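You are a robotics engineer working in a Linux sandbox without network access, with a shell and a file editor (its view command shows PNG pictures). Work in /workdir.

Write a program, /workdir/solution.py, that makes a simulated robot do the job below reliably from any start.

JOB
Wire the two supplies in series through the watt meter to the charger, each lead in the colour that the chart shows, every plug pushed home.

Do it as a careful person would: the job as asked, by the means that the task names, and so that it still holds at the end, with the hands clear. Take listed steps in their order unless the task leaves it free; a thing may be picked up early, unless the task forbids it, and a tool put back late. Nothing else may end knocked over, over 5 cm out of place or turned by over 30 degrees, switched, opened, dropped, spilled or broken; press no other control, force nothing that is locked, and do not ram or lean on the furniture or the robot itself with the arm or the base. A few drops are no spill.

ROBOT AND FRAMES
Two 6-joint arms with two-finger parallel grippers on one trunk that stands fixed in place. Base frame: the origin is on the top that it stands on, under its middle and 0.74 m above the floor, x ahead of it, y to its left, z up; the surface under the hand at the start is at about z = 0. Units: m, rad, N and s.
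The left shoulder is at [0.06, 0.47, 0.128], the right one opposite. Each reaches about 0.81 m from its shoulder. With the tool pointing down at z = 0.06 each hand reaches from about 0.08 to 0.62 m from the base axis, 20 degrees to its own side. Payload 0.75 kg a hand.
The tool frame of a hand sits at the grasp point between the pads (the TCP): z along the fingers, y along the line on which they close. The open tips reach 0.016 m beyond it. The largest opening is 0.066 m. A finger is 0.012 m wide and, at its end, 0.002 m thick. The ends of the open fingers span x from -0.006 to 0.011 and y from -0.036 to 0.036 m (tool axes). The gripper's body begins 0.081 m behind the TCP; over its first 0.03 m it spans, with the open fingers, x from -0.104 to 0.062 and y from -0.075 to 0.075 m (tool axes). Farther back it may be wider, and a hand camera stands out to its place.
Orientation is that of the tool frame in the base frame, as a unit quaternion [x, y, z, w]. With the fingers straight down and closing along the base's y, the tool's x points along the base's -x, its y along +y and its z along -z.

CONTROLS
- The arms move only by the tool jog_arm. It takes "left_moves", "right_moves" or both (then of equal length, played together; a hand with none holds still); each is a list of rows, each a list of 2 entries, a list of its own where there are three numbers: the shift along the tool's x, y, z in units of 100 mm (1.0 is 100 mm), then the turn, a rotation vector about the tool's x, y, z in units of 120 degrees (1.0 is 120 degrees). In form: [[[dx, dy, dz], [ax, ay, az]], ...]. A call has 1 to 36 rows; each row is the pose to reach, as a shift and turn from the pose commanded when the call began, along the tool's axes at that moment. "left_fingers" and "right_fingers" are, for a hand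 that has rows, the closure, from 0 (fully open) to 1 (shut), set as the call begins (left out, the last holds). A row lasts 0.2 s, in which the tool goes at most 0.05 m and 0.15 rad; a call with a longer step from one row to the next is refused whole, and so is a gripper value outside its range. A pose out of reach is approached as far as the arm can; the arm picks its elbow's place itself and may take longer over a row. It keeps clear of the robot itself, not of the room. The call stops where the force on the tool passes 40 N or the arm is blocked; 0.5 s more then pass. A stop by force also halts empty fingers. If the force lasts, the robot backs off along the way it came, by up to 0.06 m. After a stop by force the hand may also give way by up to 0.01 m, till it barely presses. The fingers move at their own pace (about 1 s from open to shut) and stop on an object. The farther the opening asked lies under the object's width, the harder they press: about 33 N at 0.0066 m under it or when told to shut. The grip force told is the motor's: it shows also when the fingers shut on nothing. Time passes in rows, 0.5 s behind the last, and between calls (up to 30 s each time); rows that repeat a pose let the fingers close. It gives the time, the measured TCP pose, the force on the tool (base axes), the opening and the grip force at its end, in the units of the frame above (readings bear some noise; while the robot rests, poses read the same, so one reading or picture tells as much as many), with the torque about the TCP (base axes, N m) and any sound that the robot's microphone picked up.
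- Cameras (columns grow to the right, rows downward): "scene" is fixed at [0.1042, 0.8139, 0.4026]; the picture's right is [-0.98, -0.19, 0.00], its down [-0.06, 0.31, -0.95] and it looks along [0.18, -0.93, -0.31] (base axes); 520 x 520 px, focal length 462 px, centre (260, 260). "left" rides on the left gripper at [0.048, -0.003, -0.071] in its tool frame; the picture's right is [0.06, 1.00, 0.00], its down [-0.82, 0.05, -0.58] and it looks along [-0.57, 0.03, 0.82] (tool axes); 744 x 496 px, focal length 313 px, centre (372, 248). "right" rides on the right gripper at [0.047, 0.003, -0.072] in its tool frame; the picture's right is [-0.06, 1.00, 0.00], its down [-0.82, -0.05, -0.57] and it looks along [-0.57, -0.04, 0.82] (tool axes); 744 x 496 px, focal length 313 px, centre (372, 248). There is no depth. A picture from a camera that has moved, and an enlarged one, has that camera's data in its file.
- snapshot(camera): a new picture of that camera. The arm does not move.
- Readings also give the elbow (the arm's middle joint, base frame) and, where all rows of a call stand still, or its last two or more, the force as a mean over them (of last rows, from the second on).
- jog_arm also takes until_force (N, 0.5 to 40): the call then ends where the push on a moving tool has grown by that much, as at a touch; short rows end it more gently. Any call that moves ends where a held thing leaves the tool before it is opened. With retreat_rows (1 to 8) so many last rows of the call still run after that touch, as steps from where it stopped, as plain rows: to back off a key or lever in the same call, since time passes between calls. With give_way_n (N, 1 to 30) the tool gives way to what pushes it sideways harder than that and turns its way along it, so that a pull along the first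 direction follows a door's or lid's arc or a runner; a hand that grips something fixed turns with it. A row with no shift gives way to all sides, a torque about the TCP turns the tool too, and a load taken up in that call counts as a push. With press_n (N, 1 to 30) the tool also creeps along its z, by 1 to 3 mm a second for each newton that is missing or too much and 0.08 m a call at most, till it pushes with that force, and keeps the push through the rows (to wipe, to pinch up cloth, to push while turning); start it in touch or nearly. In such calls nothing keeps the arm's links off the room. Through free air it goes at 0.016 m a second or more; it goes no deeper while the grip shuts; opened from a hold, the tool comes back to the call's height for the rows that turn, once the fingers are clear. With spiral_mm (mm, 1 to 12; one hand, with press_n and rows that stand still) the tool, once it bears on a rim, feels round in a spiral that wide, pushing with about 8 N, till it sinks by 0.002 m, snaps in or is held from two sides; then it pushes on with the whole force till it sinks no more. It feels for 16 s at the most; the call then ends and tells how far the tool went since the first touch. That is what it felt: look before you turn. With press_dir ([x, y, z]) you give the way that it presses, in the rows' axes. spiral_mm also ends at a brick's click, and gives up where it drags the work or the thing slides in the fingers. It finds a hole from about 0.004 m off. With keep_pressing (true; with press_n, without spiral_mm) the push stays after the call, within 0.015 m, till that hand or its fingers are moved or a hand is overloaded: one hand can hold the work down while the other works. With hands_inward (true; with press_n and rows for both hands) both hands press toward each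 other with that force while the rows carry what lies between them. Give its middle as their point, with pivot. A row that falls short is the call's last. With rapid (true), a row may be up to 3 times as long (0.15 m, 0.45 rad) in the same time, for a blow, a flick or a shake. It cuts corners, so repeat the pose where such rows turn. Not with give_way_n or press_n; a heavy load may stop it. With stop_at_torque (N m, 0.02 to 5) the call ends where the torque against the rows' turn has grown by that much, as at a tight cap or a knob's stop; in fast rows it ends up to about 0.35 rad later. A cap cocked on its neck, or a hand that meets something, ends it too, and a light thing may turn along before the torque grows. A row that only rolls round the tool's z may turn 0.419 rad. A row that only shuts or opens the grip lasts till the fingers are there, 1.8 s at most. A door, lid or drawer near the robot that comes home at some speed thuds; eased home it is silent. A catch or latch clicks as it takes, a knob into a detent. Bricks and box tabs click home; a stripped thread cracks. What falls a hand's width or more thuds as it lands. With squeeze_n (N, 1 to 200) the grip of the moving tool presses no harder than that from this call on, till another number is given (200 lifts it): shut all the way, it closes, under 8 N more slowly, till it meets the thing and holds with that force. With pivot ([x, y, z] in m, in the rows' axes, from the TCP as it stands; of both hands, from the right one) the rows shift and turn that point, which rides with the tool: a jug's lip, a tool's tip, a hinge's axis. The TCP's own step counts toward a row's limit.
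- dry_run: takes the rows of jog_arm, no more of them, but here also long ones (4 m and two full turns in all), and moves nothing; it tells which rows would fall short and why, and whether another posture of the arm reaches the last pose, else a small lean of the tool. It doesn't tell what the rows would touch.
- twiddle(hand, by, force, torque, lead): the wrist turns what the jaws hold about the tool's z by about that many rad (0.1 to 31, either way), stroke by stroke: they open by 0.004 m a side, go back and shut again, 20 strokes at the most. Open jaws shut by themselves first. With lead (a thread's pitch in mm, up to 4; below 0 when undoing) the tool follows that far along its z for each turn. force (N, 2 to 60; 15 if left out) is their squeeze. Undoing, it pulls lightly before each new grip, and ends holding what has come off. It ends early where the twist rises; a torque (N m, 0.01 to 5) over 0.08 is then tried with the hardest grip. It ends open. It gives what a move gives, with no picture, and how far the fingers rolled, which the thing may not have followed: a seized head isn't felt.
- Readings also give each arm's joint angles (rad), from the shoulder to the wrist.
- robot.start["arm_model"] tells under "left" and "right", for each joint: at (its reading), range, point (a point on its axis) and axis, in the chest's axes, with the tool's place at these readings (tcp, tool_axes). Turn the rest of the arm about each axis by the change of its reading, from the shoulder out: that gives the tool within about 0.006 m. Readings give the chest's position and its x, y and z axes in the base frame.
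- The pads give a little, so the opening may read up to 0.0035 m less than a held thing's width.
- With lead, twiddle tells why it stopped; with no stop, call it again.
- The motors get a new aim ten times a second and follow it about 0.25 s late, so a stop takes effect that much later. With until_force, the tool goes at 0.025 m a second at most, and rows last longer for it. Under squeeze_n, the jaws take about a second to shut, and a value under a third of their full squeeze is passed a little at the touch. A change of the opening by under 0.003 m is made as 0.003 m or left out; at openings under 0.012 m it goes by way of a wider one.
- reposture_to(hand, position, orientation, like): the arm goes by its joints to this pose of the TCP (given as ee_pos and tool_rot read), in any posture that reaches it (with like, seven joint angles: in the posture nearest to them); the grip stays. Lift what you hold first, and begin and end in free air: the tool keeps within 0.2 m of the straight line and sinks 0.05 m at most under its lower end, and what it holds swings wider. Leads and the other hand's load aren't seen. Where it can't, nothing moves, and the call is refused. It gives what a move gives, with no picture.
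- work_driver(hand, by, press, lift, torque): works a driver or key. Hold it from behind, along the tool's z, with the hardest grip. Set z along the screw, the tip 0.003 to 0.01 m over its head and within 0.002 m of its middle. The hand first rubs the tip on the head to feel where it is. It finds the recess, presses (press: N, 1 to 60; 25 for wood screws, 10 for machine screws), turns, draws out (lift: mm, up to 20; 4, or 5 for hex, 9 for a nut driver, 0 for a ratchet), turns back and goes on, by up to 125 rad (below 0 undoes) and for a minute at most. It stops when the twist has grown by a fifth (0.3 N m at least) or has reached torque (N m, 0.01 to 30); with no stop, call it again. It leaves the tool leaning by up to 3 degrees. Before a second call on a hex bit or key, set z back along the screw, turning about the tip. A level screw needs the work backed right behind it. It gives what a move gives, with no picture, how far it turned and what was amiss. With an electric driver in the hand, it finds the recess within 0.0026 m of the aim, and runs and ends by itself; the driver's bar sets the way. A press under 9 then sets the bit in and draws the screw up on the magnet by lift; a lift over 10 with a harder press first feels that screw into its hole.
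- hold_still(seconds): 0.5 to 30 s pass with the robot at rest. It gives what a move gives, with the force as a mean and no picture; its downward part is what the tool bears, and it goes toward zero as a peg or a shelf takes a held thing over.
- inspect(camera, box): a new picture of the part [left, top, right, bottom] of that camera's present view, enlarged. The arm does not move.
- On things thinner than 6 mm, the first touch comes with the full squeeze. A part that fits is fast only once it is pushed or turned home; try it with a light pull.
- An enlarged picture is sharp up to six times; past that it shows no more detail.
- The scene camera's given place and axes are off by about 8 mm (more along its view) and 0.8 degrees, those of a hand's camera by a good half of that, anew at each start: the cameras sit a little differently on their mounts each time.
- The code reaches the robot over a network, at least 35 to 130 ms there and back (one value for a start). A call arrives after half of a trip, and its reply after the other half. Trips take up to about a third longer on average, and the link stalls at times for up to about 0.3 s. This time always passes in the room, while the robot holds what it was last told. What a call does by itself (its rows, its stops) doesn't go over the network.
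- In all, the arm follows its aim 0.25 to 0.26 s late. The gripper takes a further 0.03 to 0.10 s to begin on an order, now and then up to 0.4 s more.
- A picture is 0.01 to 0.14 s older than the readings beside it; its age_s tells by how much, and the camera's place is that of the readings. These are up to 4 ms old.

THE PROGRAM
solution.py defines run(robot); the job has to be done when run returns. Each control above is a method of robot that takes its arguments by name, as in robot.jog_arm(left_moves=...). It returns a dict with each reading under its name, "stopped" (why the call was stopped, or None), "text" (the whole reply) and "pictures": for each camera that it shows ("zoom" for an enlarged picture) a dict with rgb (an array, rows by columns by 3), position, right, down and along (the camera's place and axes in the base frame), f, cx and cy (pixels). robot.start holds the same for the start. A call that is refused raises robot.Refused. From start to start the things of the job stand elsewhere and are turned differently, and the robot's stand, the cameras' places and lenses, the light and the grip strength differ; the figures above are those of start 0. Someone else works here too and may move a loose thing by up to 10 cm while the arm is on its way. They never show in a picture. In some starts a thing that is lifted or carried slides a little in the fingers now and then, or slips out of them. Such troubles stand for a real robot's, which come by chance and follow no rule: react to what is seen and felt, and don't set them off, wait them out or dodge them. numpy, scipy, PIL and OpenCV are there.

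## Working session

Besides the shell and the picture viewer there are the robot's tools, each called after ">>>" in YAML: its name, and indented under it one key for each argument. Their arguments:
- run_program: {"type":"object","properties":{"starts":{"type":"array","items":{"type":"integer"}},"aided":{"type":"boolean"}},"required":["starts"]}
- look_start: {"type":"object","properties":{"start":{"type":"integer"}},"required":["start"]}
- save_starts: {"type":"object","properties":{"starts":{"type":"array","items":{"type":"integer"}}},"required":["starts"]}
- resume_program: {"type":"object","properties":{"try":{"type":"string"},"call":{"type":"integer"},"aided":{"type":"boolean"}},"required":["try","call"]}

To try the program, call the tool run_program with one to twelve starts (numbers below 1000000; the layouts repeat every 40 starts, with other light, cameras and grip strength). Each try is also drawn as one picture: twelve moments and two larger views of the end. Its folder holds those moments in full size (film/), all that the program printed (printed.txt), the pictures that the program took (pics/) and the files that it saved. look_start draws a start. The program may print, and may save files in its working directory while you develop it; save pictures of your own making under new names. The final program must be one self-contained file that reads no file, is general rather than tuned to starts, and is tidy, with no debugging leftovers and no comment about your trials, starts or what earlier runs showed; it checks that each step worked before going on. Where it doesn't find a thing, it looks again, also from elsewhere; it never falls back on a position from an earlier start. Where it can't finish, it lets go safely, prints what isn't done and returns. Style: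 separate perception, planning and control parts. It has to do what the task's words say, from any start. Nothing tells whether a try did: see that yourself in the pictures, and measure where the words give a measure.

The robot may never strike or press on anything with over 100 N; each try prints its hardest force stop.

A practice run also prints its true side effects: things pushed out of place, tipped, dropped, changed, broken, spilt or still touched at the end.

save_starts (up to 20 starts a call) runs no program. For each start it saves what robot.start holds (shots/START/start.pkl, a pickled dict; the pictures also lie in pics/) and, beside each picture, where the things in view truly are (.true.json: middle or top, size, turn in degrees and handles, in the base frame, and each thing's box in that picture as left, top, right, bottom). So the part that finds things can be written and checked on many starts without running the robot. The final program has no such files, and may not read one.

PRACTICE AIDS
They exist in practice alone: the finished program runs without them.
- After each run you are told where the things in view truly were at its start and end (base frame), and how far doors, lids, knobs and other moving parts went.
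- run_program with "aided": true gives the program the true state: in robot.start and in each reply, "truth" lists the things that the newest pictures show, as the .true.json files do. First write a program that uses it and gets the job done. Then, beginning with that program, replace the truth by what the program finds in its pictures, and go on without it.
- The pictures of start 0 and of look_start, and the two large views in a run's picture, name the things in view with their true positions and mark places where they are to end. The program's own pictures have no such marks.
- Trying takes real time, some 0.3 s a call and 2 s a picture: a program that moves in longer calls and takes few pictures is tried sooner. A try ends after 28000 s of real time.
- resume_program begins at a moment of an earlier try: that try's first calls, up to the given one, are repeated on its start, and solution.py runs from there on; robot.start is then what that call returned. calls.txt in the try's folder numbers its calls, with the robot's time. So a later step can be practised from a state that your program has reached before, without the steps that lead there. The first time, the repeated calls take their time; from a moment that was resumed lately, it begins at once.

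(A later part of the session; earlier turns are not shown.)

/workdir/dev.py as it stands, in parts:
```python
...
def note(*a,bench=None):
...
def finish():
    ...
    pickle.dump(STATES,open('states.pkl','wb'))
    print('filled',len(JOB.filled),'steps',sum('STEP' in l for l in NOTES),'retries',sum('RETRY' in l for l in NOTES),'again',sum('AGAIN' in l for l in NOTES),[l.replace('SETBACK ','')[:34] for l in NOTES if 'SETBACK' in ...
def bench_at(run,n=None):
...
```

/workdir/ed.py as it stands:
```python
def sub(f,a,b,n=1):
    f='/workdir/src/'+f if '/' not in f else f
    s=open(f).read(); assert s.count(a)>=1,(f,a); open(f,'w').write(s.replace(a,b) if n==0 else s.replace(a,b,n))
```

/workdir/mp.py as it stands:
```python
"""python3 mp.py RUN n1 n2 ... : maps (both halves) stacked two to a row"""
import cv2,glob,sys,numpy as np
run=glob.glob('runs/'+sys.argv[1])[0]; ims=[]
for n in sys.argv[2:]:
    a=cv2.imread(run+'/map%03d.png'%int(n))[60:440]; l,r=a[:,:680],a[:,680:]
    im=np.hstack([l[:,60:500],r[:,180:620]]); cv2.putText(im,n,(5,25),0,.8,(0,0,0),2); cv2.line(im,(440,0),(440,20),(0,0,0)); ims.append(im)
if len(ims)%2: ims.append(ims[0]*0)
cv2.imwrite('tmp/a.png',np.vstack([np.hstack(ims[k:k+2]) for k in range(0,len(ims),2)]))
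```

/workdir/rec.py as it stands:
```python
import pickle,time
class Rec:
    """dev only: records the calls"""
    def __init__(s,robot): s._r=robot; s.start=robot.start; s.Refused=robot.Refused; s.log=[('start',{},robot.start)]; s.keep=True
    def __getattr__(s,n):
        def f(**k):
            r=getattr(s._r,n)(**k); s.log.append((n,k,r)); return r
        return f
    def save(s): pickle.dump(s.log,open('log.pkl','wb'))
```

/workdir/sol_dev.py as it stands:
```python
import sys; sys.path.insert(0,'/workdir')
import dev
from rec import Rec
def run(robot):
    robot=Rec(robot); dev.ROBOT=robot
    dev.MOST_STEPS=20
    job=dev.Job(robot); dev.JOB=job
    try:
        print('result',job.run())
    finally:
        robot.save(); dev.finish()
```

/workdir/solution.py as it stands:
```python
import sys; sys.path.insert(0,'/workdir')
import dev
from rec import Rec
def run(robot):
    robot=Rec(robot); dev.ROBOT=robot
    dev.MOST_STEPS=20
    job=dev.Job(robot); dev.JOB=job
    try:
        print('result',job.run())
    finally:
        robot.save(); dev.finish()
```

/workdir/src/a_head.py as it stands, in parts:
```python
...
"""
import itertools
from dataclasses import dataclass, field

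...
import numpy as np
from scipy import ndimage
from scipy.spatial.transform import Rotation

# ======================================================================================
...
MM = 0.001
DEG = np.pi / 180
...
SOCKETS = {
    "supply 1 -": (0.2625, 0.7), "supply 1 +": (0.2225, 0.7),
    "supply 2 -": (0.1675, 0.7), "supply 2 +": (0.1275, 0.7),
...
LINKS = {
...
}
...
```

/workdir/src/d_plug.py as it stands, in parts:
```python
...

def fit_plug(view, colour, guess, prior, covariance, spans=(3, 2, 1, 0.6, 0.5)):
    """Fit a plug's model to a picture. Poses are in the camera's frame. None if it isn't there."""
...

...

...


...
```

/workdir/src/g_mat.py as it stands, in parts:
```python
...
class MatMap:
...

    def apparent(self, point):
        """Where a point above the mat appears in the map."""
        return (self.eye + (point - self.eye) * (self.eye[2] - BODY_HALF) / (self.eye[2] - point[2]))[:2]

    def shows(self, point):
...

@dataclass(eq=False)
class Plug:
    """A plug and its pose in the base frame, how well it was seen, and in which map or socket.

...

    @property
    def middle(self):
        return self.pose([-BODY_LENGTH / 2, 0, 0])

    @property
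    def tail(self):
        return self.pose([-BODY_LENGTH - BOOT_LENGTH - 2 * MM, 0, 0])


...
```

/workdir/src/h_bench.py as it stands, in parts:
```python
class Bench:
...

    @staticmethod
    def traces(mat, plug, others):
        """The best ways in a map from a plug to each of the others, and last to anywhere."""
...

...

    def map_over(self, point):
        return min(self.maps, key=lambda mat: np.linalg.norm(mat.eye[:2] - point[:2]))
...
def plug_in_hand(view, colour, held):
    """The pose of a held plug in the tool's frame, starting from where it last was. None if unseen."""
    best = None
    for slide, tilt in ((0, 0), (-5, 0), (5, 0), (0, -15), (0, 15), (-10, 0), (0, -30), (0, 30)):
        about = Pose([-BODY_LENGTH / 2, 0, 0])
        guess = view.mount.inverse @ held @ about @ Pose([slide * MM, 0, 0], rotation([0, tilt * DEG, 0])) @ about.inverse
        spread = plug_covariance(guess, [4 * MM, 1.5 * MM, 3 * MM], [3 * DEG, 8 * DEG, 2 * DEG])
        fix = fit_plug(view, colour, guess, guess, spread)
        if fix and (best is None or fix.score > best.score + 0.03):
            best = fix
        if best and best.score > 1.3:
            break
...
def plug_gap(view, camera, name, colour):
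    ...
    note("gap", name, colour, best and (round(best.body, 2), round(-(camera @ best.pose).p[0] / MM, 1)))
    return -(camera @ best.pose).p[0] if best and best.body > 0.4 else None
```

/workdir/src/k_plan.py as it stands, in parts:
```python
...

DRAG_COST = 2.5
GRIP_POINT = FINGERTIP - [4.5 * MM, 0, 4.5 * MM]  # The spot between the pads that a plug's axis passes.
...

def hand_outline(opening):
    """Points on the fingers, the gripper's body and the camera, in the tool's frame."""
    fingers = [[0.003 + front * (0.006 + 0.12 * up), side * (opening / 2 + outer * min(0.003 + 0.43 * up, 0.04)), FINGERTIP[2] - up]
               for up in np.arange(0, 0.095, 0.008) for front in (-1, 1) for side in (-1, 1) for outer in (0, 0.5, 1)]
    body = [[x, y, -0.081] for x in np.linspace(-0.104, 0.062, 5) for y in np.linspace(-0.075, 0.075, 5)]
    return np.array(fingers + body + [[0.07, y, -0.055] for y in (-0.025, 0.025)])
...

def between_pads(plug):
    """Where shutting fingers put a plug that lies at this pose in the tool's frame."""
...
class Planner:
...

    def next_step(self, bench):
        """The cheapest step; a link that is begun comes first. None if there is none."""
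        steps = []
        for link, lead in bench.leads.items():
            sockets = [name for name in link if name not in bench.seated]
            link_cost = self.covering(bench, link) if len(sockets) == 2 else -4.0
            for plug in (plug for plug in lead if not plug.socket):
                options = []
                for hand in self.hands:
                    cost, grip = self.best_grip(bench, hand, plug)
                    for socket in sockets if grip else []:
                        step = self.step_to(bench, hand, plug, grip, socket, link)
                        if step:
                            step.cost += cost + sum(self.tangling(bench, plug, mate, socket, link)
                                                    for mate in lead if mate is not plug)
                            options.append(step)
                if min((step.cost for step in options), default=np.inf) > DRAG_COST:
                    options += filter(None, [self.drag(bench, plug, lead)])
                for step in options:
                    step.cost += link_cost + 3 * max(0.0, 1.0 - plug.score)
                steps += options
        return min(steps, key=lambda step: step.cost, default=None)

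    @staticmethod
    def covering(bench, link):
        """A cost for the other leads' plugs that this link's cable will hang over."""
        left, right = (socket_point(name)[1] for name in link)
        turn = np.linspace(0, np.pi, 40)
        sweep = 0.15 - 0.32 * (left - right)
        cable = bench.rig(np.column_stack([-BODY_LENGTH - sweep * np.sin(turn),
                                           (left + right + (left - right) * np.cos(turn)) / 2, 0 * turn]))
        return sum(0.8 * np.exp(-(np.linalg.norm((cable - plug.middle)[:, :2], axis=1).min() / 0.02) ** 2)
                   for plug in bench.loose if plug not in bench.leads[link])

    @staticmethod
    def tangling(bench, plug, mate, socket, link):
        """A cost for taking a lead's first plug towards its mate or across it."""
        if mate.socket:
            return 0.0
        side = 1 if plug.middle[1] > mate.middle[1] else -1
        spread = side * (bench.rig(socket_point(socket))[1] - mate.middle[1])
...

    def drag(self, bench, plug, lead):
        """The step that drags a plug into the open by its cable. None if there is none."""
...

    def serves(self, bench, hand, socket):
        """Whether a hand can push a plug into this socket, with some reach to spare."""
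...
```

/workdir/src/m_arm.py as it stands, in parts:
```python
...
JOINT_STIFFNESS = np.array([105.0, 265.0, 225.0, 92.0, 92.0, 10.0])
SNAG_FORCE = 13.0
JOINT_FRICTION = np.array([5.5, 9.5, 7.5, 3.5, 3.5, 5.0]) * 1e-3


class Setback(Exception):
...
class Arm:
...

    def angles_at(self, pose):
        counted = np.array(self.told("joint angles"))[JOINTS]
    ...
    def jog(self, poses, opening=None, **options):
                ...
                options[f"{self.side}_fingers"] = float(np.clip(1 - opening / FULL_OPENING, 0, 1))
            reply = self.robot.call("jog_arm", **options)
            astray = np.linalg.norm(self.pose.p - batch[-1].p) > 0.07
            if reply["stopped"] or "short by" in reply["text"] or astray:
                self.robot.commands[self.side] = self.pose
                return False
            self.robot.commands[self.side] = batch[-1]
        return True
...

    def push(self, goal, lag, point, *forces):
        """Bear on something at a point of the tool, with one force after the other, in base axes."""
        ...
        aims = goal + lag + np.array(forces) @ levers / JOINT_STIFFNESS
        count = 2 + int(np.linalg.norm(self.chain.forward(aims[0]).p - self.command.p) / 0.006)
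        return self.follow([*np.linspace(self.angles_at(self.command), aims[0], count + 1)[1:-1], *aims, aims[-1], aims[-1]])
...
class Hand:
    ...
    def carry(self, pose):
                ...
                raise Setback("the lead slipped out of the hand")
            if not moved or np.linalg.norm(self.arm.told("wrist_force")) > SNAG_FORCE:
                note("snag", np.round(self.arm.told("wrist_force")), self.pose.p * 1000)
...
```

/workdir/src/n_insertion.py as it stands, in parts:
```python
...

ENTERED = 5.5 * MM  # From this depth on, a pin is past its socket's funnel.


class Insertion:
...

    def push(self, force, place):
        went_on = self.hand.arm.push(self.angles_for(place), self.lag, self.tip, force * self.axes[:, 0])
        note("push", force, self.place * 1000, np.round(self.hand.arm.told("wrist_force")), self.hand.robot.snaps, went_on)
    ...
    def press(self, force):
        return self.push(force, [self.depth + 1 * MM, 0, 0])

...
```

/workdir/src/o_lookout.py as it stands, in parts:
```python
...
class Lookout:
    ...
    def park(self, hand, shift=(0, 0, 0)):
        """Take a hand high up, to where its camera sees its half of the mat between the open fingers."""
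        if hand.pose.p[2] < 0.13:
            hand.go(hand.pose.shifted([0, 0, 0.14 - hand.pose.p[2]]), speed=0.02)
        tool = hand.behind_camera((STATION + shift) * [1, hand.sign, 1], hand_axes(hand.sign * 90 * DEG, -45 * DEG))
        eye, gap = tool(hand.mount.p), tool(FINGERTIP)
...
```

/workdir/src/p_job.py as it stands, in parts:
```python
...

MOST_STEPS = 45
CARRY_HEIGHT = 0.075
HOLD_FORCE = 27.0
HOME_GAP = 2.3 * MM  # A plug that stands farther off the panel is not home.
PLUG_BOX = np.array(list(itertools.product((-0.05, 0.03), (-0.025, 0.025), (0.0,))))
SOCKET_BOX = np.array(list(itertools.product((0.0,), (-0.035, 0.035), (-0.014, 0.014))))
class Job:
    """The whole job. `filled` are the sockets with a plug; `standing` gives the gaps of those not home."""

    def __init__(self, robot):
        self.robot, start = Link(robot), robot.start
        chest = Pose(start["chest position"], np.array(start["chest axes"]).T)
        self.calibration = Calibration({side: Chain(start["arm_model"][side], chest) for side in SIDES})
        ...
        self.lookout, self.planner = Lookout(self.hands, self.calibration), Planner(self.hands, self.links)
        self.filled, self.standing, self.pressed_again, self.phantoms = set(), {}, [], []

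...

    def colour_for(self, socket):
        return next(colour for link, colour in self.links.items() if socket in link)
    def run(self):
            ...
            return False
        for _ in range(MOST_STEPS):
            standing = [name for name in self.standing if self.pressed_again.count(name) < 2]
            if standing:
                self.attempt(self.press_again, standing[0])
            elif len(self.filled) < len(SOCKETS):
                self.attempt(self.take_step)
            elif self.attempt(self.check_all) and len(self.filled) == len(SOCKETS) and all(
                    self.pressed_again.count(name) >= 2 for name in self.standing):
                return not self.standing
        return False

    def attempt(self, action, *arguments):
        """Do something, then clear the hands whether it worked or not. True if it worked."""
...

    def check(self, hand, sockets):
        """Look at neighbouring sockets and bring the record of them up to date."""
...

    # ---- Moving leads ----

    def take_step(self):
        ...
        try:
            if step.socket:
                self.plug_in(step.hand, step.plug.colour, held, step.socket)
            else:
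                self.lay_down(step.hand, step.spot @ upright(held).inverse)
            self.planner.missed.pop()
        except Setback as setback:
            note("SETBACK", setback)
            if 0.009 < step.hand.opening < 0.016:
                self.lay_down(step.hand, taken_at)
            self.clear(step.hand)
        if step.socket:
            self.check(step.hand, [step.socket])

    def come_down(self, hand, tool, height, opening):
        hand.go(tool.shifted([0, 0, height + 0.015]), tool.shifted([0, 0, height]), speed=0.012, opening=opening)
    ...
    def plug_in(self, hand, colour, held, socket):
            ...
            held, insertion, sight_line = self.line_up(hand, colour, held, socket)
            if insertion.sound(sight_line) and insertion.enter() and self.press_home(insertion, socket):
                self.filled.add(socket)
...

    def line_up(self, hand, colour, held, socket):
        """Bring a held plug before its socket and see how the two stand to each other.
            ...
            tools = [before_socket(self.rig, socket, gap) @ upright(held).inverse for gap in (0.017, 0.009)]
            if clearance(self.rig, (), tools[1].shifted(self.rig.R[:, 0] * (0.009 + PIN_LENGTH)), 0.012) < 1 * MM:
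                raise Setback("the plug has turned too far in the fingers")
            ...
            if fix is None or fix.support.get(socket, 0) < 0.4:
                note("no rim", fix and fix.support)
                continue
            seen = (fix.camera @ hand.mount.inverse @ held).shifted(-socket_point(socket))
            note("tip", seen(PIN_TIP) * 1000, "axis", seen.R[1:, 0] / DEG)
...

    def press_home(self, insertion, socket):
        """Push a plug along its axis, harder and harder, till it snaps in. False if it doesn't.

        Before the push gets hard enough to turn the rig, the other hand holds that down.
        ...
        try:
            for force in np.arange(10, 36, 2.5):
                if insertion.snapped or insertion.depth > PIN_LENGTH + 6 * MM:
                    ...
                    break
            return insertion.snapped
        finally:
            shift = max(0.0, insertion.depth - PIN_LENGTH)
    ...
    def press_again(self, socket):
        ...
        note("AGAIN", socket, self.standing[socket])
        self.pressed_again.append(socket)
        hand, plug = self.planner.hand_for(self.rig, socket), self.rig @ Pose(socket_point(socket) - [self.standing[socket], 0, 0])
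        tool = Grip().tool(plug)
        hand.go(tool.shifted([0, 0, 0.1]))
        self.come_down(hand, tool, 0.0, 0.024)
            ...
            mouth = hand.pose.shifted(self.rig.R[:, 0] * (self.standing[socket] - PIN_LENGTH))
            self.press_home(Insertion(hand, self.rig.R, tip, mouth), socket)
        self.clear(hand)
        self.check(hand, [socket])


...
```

View /workdir/tmp/a.png

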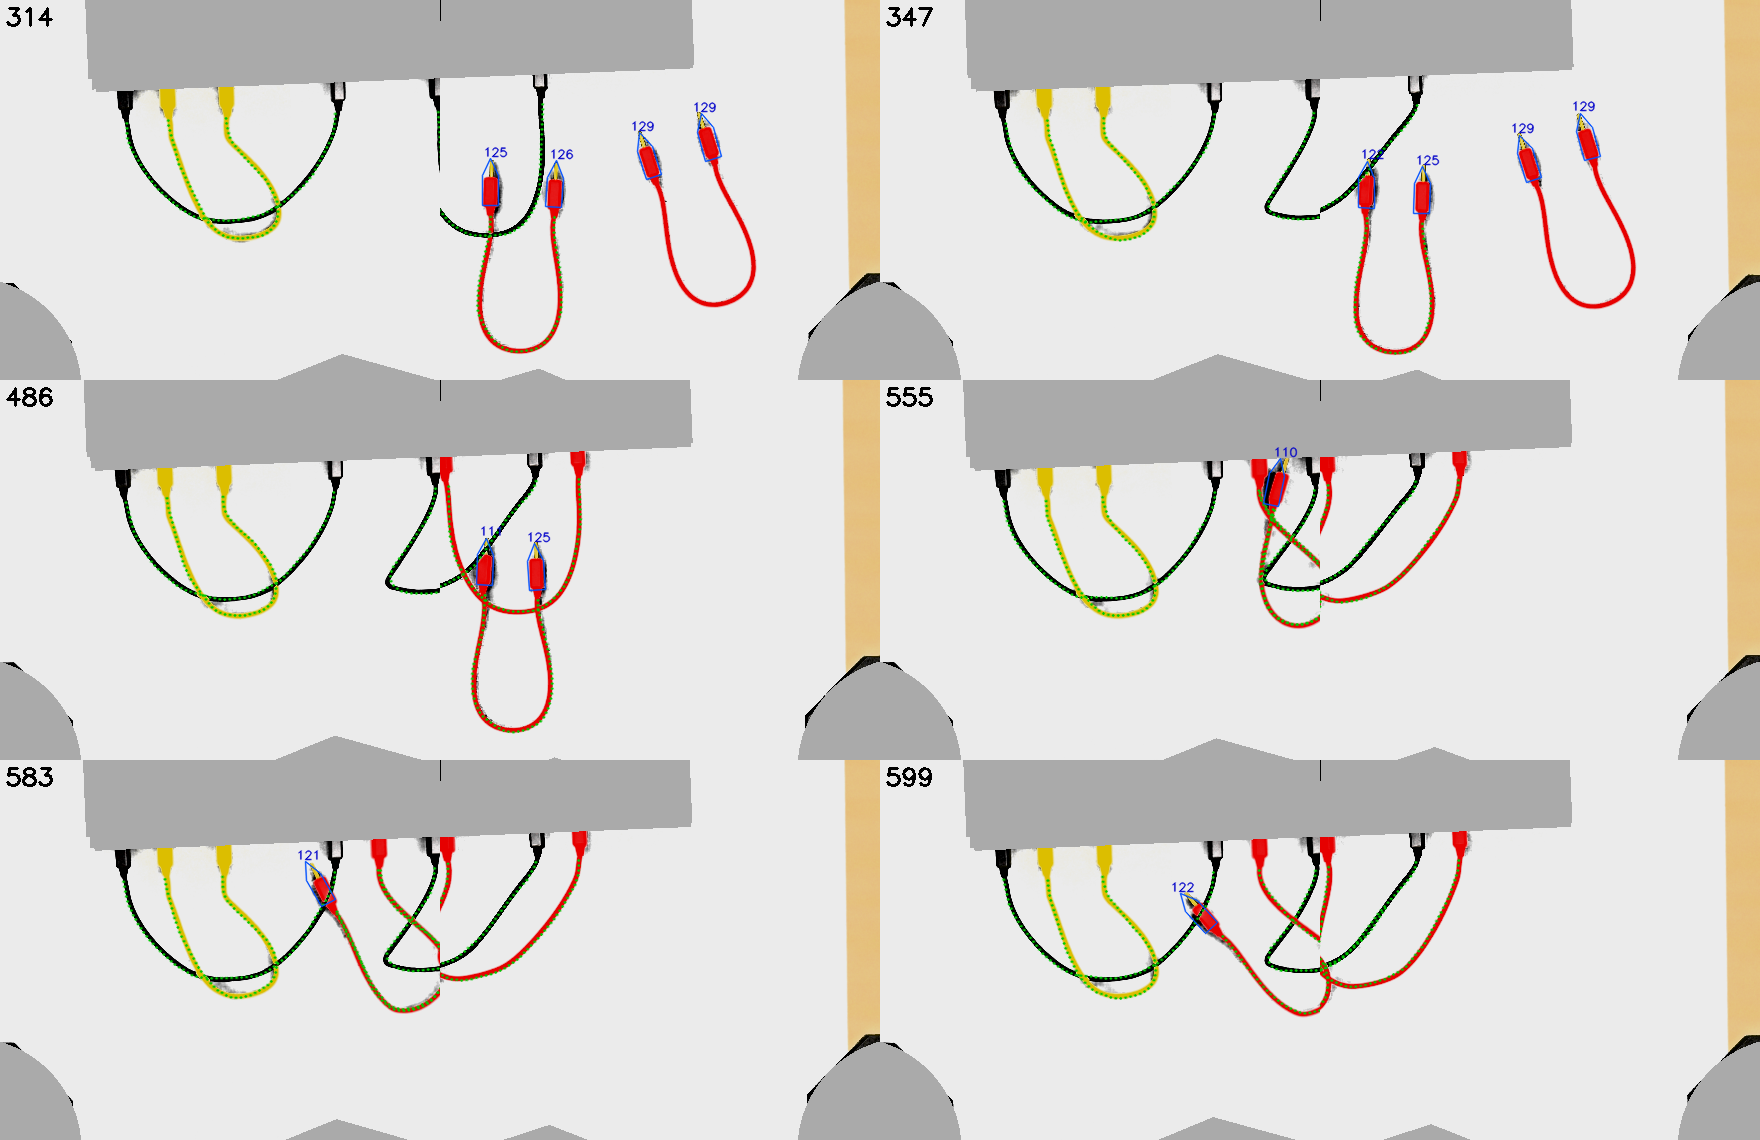

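```bash
cd /workdir && cp -r src old/src_ctx5a && python3 - <<'EOF'
from ed import sub
import re
# ---- arm
sub('m_arm.py','SNAG_FORCE = 13.0\n','')
sub('m_arm.py','JOINT_FRICTION = np.array([5.5, 9.5, 7.5, 3.5, 3.5, 5.0]) * 1e-3\n','''JOINT_FRICTION = np.array([5.5, 9.5, 7.5, 3.5, 3.5, 5.0]) * 1e-3
SNAG_TORQUES = np.array([3.0, 4.0, 5.0, 1.2, 4.5, 1.0])  # More than the joints' friction can account for.
''')
sub('m_arm.py','''            reply = self.robot.call("jog_arm", **options)
            astray = np.linalg.norm(self.pose.p - batch[-1].p) > 0.07
            if reply["stopped"] or "short by" in reply["text"] or astray:
                self.robot.commands[self.side] = self.pose
                return False
''','''            if self.robot.call("jog_arm", **options)["stopped"]:
                return False
''')
sub('m_arm.py','''    def angles_at(self, pose):''','''    @property
    def strained(self):
        torques = np.r_[self.told("wrist_force"), self.told("ft_torque")] @ self.chain.jacobian(self.angles, self.pose.p)
        return bool(np.any(np.abs(torques) > SNAG_TORQUES))

    def angles_at(self, pose):''')
sub('m_arm.py','if not moved or np.linalg.norm(self.arm.told("wrist_force")) > SNAG_FORCE:','if not moved or self.arm.strained:')
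sub('m_arm.py','def push(self, goal, lag, point, *forces):','def push(self, goal, lag, point, *forces, speed=0.006):')
sub('m_arm.py','self.command.p) / 0.006)','self.command.p) / speed)')
# ---- lookout
sub('o_lookout.py','''        if hand.pose.p[2] < 0.13:
            hand.go(hand.pose.shifted([0, 0, 0.14 - hand.pose.p[2]]), speed=0.02)
''','''        lifts = [hand.pose.shifted([0, 0, height - hand.pose.p[2]]) for height in (0.14, 0.11, 0.08, 0.05)
                 if height > hand.pose.p[2] + 0.01]
        for lifted in itertools.islice(filter(hand.reaches, lifts), 1):
            hand.go(lifted, speed=0.02)
''')
# ---- perception
sub('h_bench.py','''    best = None
    for slide, tilt in ((0, 0), (-5, 0), (5, 0), (0, -15), (0, 15), (-10, 0), (0, -30), (0, 30)):
        about = Pose([-BODY_LENGTH / 2, 0, 0])
''','''    best, about = None, Pose([-BODY_LENGTH / 2, 0, 0])
    for count, (slide, tilt) in enumerate(((0, 0), (0, 0), (-5, 0), (5, 0), (0, -15), (0, 15), (-10, 0), (0, -30), (0, 30))):
''')
sub('h_bench.py','''        fix = fit_plug(view, colour, guess, guess, spread)
''','''        fix = fit_plug(view, colour, guess, guess, spread, spans=(3, 2, 1, 0.6, 0.5) if count else (1, 0.6, 0.5))
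''')
sub('h_bench.py','if best and best.score > 1.3:','if count and best and best.score > 1.3:')
sub('h_bench.py','best.body > 0.4 else None','best.body > 0.3 else None')
sub('d_plug.py','covariance, spans=(3, 2, 1, 0.6, 0.5)):','covariance, spans):')
sub('g_mat.py','''    def apparent(self, point):
        """Where a point above the mat appears in the map."""
        return (self.eye + (point - self.eye) * (self.eye[2] - BODY_HALF) / (self.eye[2] - point[2]))[:2]
''','''    def apparent(self, points):
        """Where points above the mat appear in the map."""
        return (self.eye + (points - self.eye) * (self.eye[2] - BODY_HALF) / (self.eye[2] - points[..., 2:]))[..., :2]
''')
sub('a_head.py','from scipy import ndimage\n','from scipy import ndimage\nfrom scipy.spatial.distance import cdist\n')
sub('h_bench.py','''    def map_over(self, point):''','''    def loops_over(self, plug):
        """The cables of the finished links that lie over a loose plug's own cable."""
        mat, loops = plug.mat, []
        for lead in self.leads.values():
            if lead and lead[0].socket and len(lead) == 2 and np.linalg.norm(lead[0].middle - plug.middle) < CABLE_LENGTH:
                loop, own = self.cable(lead[0], mat), mat.apparent(self.cable(plug, mat))
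                own = np.vstack([own, (own[1:] + own[:-1]) / 2])
                crossing = own[cdist(own, mat.apparent(loop)).min(1) < 5 * MM]
                if len(crossing) and (lead[0].colour == plug.colour or mat.sample(mat.share(plug.colour), crossing).min() < 0.5):
                    loops.append(loop)
        return loops

    def map_over(self, point):''')
# ---- planning
s=open('src/k_plan.py').read()
a=s.index('DRAG_COST'); b=s.index('@dataclass\nclass Step')
s=s[:a]+'''DRAG_COST, HOOKING_COST = 1.5, 3.0
GRIP_POINT = FINGERTIP - [4.5 * MM, 0, 4.5 * MM]  # The spot between the pads that a plug's axis passes.


@dataclass
class Grip:
    """A way to hold a plug: how far behind its front, the hand's angles to it, and the opening before.

    `floor` is the lowest that the fingertips go.
    """
    behind: float = 19 * MM
    pitch: float = 15 * DEG
    roll: float = 0.0
    yaw: float = 0.0
    opening: float = 0.028
    floor: float = 0.5 * MM

    @property
    def awkwardness(self):
        return (abs(self.behind - Grip.behind) / 0.03 + abs(self.pitch - Grip.pitch) + 2 * abs(self.roll)
                + 2 * abs(self.yaw) + (Grip.opening - self.opening) / 0.04)

    def tool(self, plug):
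        """The tool's pose for a plug at this pose, which may be rolled or a little tipped."""
        tip = np.arcsin(plug.R[2, 0])
        axes = hand_axes(plug.yaw + self.yaw, self.pitch + (tip if abs(tip) > 12 * DEG else 0), self.roll)
        tool = Pose(plug([-self.behind, 0, 0]) - axes @ GRIP_POINT, axes)
        lowest = tool(FINGERTIP + np.outer([-1, 1], [0, self.opening / 2, 0]))[:, 2].min()
        return tool.shifted([0, 0, max(0.0, self.floor - lowest)])


GRIPS = sorted((Grip(behind * MM, pitch * DEG, roll * DEG, yaw * DEG, opening)
                for behind, pitch in ((19, 15), (22, 15), (25, 15), (15, 27), (19, 27), (22, 27), (25, 27))
                for roll, yaw in ((0, 0), (-12, 0), (12, 0), (0, -12), (0, 12))
                for opening in (0.028, 0.021)), key=lambda grip: grip.awkwardness)
CABLE_GRIP = Grip(behind=0.0, pitch=0.0, opening=0.02, floor=-0.5 * MM)


'''+s[b:]
a=s.index('    fingers = [['); b=s.index('    body = [[')
s=s[:a]+'''    fingers = [[x, side * (opening / 2 + outer * min(0.003 + 0.43 * up, 0.04)), FINGERTIP[2] - up]
               for up in np.arange(0, 0.095, 0.005) for x in (-0.004 - 0.3 * up, FINGERTIP[0] + 0.12 * up)
               for side in (-1, 1) for outer in (0, 0.5, 1)]
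'''+s[b:]
s=s.replace('def hand_outline(opening):','@functools.lru_cache\ndef hand_outline(opening):')
a=s.index('    def next_step'); b=s.index('    @staticmethod\n    def tangling')
s=s[:a]+'''    def next_step(self, bench):
        """The cheapest step; a link that is begun comes first. None if there is none."""
        steps = []
        for link, lead in bench.leads.items():
            link_cost = -6.0 if any(plug.socket for plug in lead) else self.covering(bench, link)
            for plug in (plug for plug in lead if not plug.socket):
                for step in self.steps_with(bench, link, plug):
                    step.cost += link_cost + 3 * max(0.0, 1.0 - plug.score)
                    steps.append(step)
        return min(steps, key=lambda step: step.cost, default=None)

    def steps_with(self, bench, link, plug):
        """The steps that a loose plug allows. It is dragged only where it is hard to take."""
        steps, onward, loops = [], [], bench.loops_over(plug)
        for hand in self.hands:
            cost, grip = self.best_grip(bench, hand, plug)
            sockets = [name for name in link if grip and name not in bench.seated]
            for socket in sockets:
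                step = self.step_to(bench, hand, plug, grip, socket, link)
                if step:
                    onward.append(step.cost + sum(self.tangling(bench, plug, mate, socket, link)
                                                  for mate in bench.leads[link] if mate is not plug))
                    way = np.linspace(plug.middle, before_socket(bench.rig, socket, 0.03).p, 80)
                    step.cost = onward[-1] + cost + HOOKING_COST * any(passes(way, loop, 4 * MM) for loop in loops)
                    steps.append(step)
        if min((step.cost for step in steps), default=np.inf) > min(onward, default=0.0) + DRAG_COST:
            step = self.drag(bench, plug, bench.leads[link], loops)
            if step:
                step.cost += min(onward, default=1.0)
                steps.append(step)
        return steps

    @staticmethod
    def covering(bench, link):
        """A cost for the other leads' plugs that this link's cable will hang round.

        It is less for those whose own sockets lie within the link.
        """
        left, right = (socket_point(name)[1] for name in link)
        turn = np.linspace(0, np.pi, 40)
        depth = min(0.205 - 0.38 * (left - right), 0.158)
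        loop = bench.rig(np.column_stack([-depth * np.abs(np.sin(turn)) ** 0.7,
                                          (left + right + (left - right) * np.cos(turn)) / 2, 0 * turn]))
        return sum((0.5 if all(right < socket_point(name)[1] < left for name in other) else 2.0) * within(loop, plug.middle)
                   for other, lead in bench.leads.items() if other != link for plug in lead if not plug.socket)

'''+s[b:]
s=s.replace('''def between_pads(plug):''','''def passes(points, others, distance):
    """Whether two rows of points come this near to each other, seen from above."""
    return cdist(points[:, :2], others[:, :2]).min(initial=np.inf) < distance


def within(loop, point):
    """From 0 for a point well outside a loop of cable to 1 for one on or inside it, seen from above."""
    depth = cv2.pointPolygonTest(loop[:, :2].astype(np.float32), (float(point[0]), float(point[1])), True)
    return float(np.clip(1 + depth / 0.02, 0, 1))


def between_pads(plug):''')
a=s.index('    def drag(self'); b=s.index('    def serves')
s=s[:a]+'''    def drag(self, bench, plug, lead, loops):
        """The step that drags a plug into the open by its cable. None if there is none."""
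        cable, anchored = bench.cable(plug, plug.mat), bench.anchored(plug)
        shifts = [length * np.array([np.cos(turn), np.sin(turn), 0])
                  for length in (0.035, 0.06, 0.09, 0.12) for turn in np.arange(0, 360, 30) * DEG]
        after = [2 * np.linalg.norm(shift) + 0.5 * self.hindrance(bench, plug.mat, anchored, plug.pose.shifted(shift), Grip())
                 + 0.5 * HOOKING_COST * max((within(loop, plug.middle + shift) for loop in loops), default=0.0)
                 for shift in shifts]
        steps = []
        for index, way in itertools.product(range(3, 30, 2), (1, -1)):
            towards = unit(cable[index - 2] - cable[index + 2])
            place = Pose.flat(*cable[index, :2], np.arctan2(way * towards[1], way * towards[0]), CABLE_RADIUS)
            others = anchored[cdist(anchored, cable[:index + 8]).min(1) > 4 * MM]
            taking = self.hindrance(bench, plug.mat, others, place, CABLE_GRIP, CABLE_RADIUS) if cable[index, 2] < 0.015 else np.inf
            for shift, cost in zip(shifts, after):
                taut = any(np.linalg.norm(place.p + shift - mate.tail) > CABLE_LENGTH - index * CABLE_STEP - 0.03
                           for mate in lead if mate.socket)
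                if not taut and not passes(np.linspace(place.p, place.p + shift, 30), others, 6 * MM):
                    cost += DRAG_COST + taking + 0.02 * index + 0.1 * abs(place.yaw) + 0.5 * (1 + unit(shift) @ towards) ** 2
                    steps += [Step(cost + 0.2 * (hand.sign * place.p[1] < 0), hand, plug, CABLE_GRIP, on_cable=place, shift=shift)
                              for hand in self.hands if hand.near(place.p) and np.isfinite(cost)]
        for step in sorted(steps, key=lambda step: step.cost)[:150]:
            tool = CABLE_GRIP.tool(step.on_cable)
            end = tool.shifted(step.shift)
            if clearance(bench.rig, bench.seated, end, 0.01) > 0.01 and all(self.comes_down_on(step.hand, pose) for pose in (end, tool)):
                return step
        return None

'''+s[b:]
open('src/k_plan.py','w').write(s)
sub('a_head.py','import itertools\n','import functools\nimport itertools\n')
# ---- insertion
sub('n_insertion.py','''ENTERED = 5.5 * MM  # From this depth on, a pin is past its socket's funnel.
''','''ENTERED = 5.5 * MM  # From this depth on, a pin is past its socket's funnel.
CLASPED = 9.0 * MM  # From this depth on, the socket holds the plug by itself.
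''')
sub('n_insertion.py','''    def push(self, force, place):
        went_on = self.hand.arm.push(self.angles_for(place), self.lag, self.tip, force * self.axes[:, 0])''','''    def push(self, force, place, speed=0.006):
        went_on = self.hand.arm.push(self.angles_for(place), self.lag, self.tip, force * self.axes[:, 0], speed=speed)''')
sub('n_insertion.py','''        return self.push(force, [self.depth + 1 * MM, 0, 0])''','''        """Push along the axis. A push near the robot's force limit has to be brisk to come about."""
        return self.push(force, [self.depth + 1 * MM, 0, 0], 0.006 if force < 38 else 0.024)''')
# ---- job
sub('p_job.py','MOST_STEPS = 45','MOST_STEPS = 80')
sub('p_job.py','HOLD_FORCE = 27.0\n','HOLD_FORCE = 27.0\nFIRST_PUSHES, LATER_PUSHES = np.arange(10, 36, 2.5), (10, 17, 22, 26, 42)\n')
sub('p_job.py','''    """The whole job. `filled` are the sockets with a plug; `standing` gives the gaps of those not home."""''','''    """The whole job.

    `filled` are the sockets with a plug, `standing` gives the gaps of those that are not home, and
    `unchecked` were worked on since they were last seen.
    """''')
sub('p_job.py','''        self.filled, self.standing, self.pressed_again, self.phantoms = set(), {}, [], []''','''        self.filled, self.standing, self.unchecked = set(), {}, set()
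        self.pressed_again, self.phantoms = [], []''')
s=open('src/p_job.py').read()
a=s.index('        for _ in range(MOST_STEPS):'); b=s.index('    def attempt(')
s=s[:a]+'''        for _ in range(MOST_STEPS):
            if self.unchecked:
                self.attempt(self.check, [self.unchecked.pop()])
            elif self.to_press:
                self.attempt(self.press_again, self.to_press[0])
            elif len(self.filled) < len(SOCKETS):
                self.attempt(self.take_step)
            elif self.attempt(self.check_all) and len(self.filled) == len(SOCKETS) and not self.to_press:
                return not self.standing
        return False

'''+s[b:]
s=s.replace('''    def colour_for(self, socket):''','''    @property
    def to_press(self):
        return [name for name in self.standing if self.pressed_again.count(name) < 3]

    def colour_for(self, socket):''')
a=s.index('    def check(self'); b=s.index('    # ---- Moving leads')
s=s[:a]+'''    def check(self, sockets):
        """Look at neighbouring sockets and bring the record of them up to date.

        A socket that shows neither a plug nor its bare rim is looked at again from the side.
        """
        hand = self.planner.hand_for(self.rig, sockets[0])
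        self.clear(self.helper_of(hand))
        for aside in (0.0, 0.02, -0.02):
            view, fix = self.lookout.look_at_sockets(hand, np.mean([socket_point(name)[1] for name in sockets]) + aside)
            gaps = {name: plug_gap(view, fix.camera, name, self.colour_for(name)) for name in sockets}
            if all(gaps[name] is not None or fix.support.get(name, 0) > 0.75 for name in sockets):
                break
        for name, gap in gaps.items():
            self.standing.pop(name, None)
            self.filled.discard(name)
            if gap is not None:
                self.filled.add(name)
                if gap > HOME_GAP:
                    self.standing[name] = gap
            note("state", name, name in self.filled, self.standing.get(name))

    def check_all(self):
        names = list(SOCKETS)
        for pair in zip(names[::2], names[1::2]):
            self.check(pair)

'''+s[b:]
a=s.index('        try:\n            if step.socket:'); b=s.index('    def come_down')
s=s[:a]+'''        try:
            if step.socket:
                self.unchecked.add(step.socket)
                self.plug_in(step.hand, step.plug.colour, held, step.socket)
            else:
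                self.lay_down(step.hand, step.spot @ upright(held).inverse)
        except Setback as setback:
            note("SETBACK", setback)
            if 0.009 < step.hand.opening < 0.016:
                self.lay_down(step.hand, taken_at)
        else:
            self.planner.missed.pop()

'''+s[b:]
a=s.index('            if insertion.sound(sight_line)'); b=s.index('    def line_up')
s=s[:a]+'''            if insertion.sound(sight_line) and insertion.enter() and self.press_home(insertion, socket, FIRST_PUSHES):
                self.filled.add(socket)
                note("CHECK" if insertion.snapped else "NOSNAP", socket)
                return hand.arm.grip(0.026)
            note("RETRY")
            insertion.back_out()
        raise Setback("the plug didn't go in")

'''+s[b:]
s=s.replace('''                note("no rim", fix and fix.support)
''','''                note("no rim", fix and fix.support)
                self.calibration.loosen_rig([5 * MM, 5 * MM, 1 * DEG])
''')
s=s.replace('0.012) < 1 * MM:','0.012) < 0.5 * MM:')
s=s.replace('''    def press_home(self, insertion, socket):
        """Push a plug along its axis, harder and harder, till it snaps in. False if it doesn't.
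''','''    def press_home(self, insertion, socket, forces):
        """Push a plug along its axis, harder and harder, till it snaps in. False if the socket doesn't hold it.
''')
s=s.replace('for force in np.arange(10, 36, 2.5):','for force in forces:')
s=s.replace('''            return insertion.snapped
''','''            return insertion.snapped or insertion.depth > CLASPED
''')
s=s.replace('''        self.pressed_again.append(socket)
''','''        self.pressed_again.append(socket)
        self.unchecked.add(socket)
''')
s=s.replace('''            self.press_home(Insertion(hand, self.rig.R, tip, mouth), socket)
        self.clear(hand)
        self.check(hand, [socket])
''','''            self.press_home(Insertion(hand, self.rig.R, tip, mouth), socket, LATER_PUSHES)
''')
s=s.replace('''        tool = Grip().tool(plug)
''','''        tool = Grip(behind=21 * MM).tool(plug)
''')
open('src/p_job.py','w').write(s)
sub('/workdir/sol_dev.py','MOST_STEPS=20','MOST_STEPS=45')
sub('/workdir/dev.py',"[l.replace('SETBACK ','')[:34] for l in NOTES if 'SETBACK' in l][:6]","'setbacks',sum('SETBACK' in l for l in NOTES)")
EOF
cat > tmp/p1.py <<'EOF'
import dev
from dev import *
for run,n in (('020_start42',39),('020_start42',204),('020_start42',314),('020_start42',486),('020_start42',555),('020_start53',39),('020_start53',261),('020_start50',39),('020_start45',279),('020_start45',629)):
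    job,b=bench_at('runs/'+run,n); t=time.time(); 
    s=job.planner.next_step(b); print(run,n,'%.1fs'%(time.time()-t), '%.2f'%s.cost,s.hand.side,s.plug.colour,(s.plug.middle[:2]*1000).round(),s.socket,s.spot and s.spot.p,s.on_cable and (s.on_cable.p[:2]*1000).round(),s.on_cable and (s.shift*1000).round(),[round(job.planner.covering(b,l),1) for l in LINKS],[len(b.loops_over(p)) for p in b.loose])
for g in GRIPS:
    if g.roll==0 and g.yaw==0 and g.opening>.025: print(g.behind,round(g.pitch/DEG),round(1000*clearance(Pose(),(),g.tool(Pose(socket_point('charger +'))),0.012),1),end=' | ')
EOF
python3 - < tmp/p1.py | grep -v pairings
```

```text
020_start42 39 0.7s 0.82 left black [243. 286.] supply 1 - None None None [0.8, 2.0, 3.9, 2.1, 4.0] [0, 0, 0, 0, 0, 0, 0, 0, 0, 0]
020_start42 204 3.8s 1.68 left black [241. 285.] None None [191. 277.] [-30.  17.   0.] [0.0, 2.0, 0.0, 2.1, 4.0] [1, 1, 0, 0, 1, 1]
020_start42 314 3.3s 1.92 right red [256. -50.] None None [185. -46.] [-60.   0.   0.] [0.0, 0.0, 0.0, 2.1, 4.0] [0, 0, 1, 1]
020_start42 486 4.2s 1.77 right red [264. -47.] None None [203. -44.] [-60.   0.   0.] [0.0, 0.0, 0, 3.5, 4.0] [1, 1]
020_start42 555 4.3s -2.79 left red [342.  46.] None None [233.  58.] [-52.  30.   0.] [0.0, 0.0, 0, 0.0, 0.0] [2]
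020_start53 39 0.7s 0.09 left yellow [246. 168.] supply 1 + None None None [1.0, 0.0, 4.0, 4.0, 2.7] [0, 0, 0, 0, 0, 0, 0, 0, 0, 0]
020_start53 261 4.4s -1.67 left black [330. 232.] None None [250. 228.] [-30. -18.   0.] [0.0, 2.0, 2.0, 4.0, 2.8] [1, 0, 0, 1, 1]
020_start50 39 1.3s 0.03 left yellow [288. 150.] supply 1 + None None None [1.0, 0.0, 4.0, 4.0, 2.0] [0, 0, 0, 0, 0, 0, 0, 0, 0, 0]
020_start45 279 3.9s -4.08 left yellow [243. 200.] None None [198. 267.] [-52.  30.   0.] [0.0, 0.0, 2.0, 2.0, 4.0] [0, 0, 1, 1, 0]
020_start45 629 2.9s -3.26 left red [239. -36.] None None [252.  24.] [-35.   0.   0.] [0.0, 0.0, 0.0, 0.6, 0] [0]
0.019 15 7.8 | 0.022 15 10.8 | 0.025 15 13.8 | 0.019 27 8.9 | 0.022 27 11.9 | 0.015 27 4.9 | 0.025 27 14.9 | 
```

```bash
cd /workdir && cp sol_dev.py solution.py
```

```text
(no output)
```

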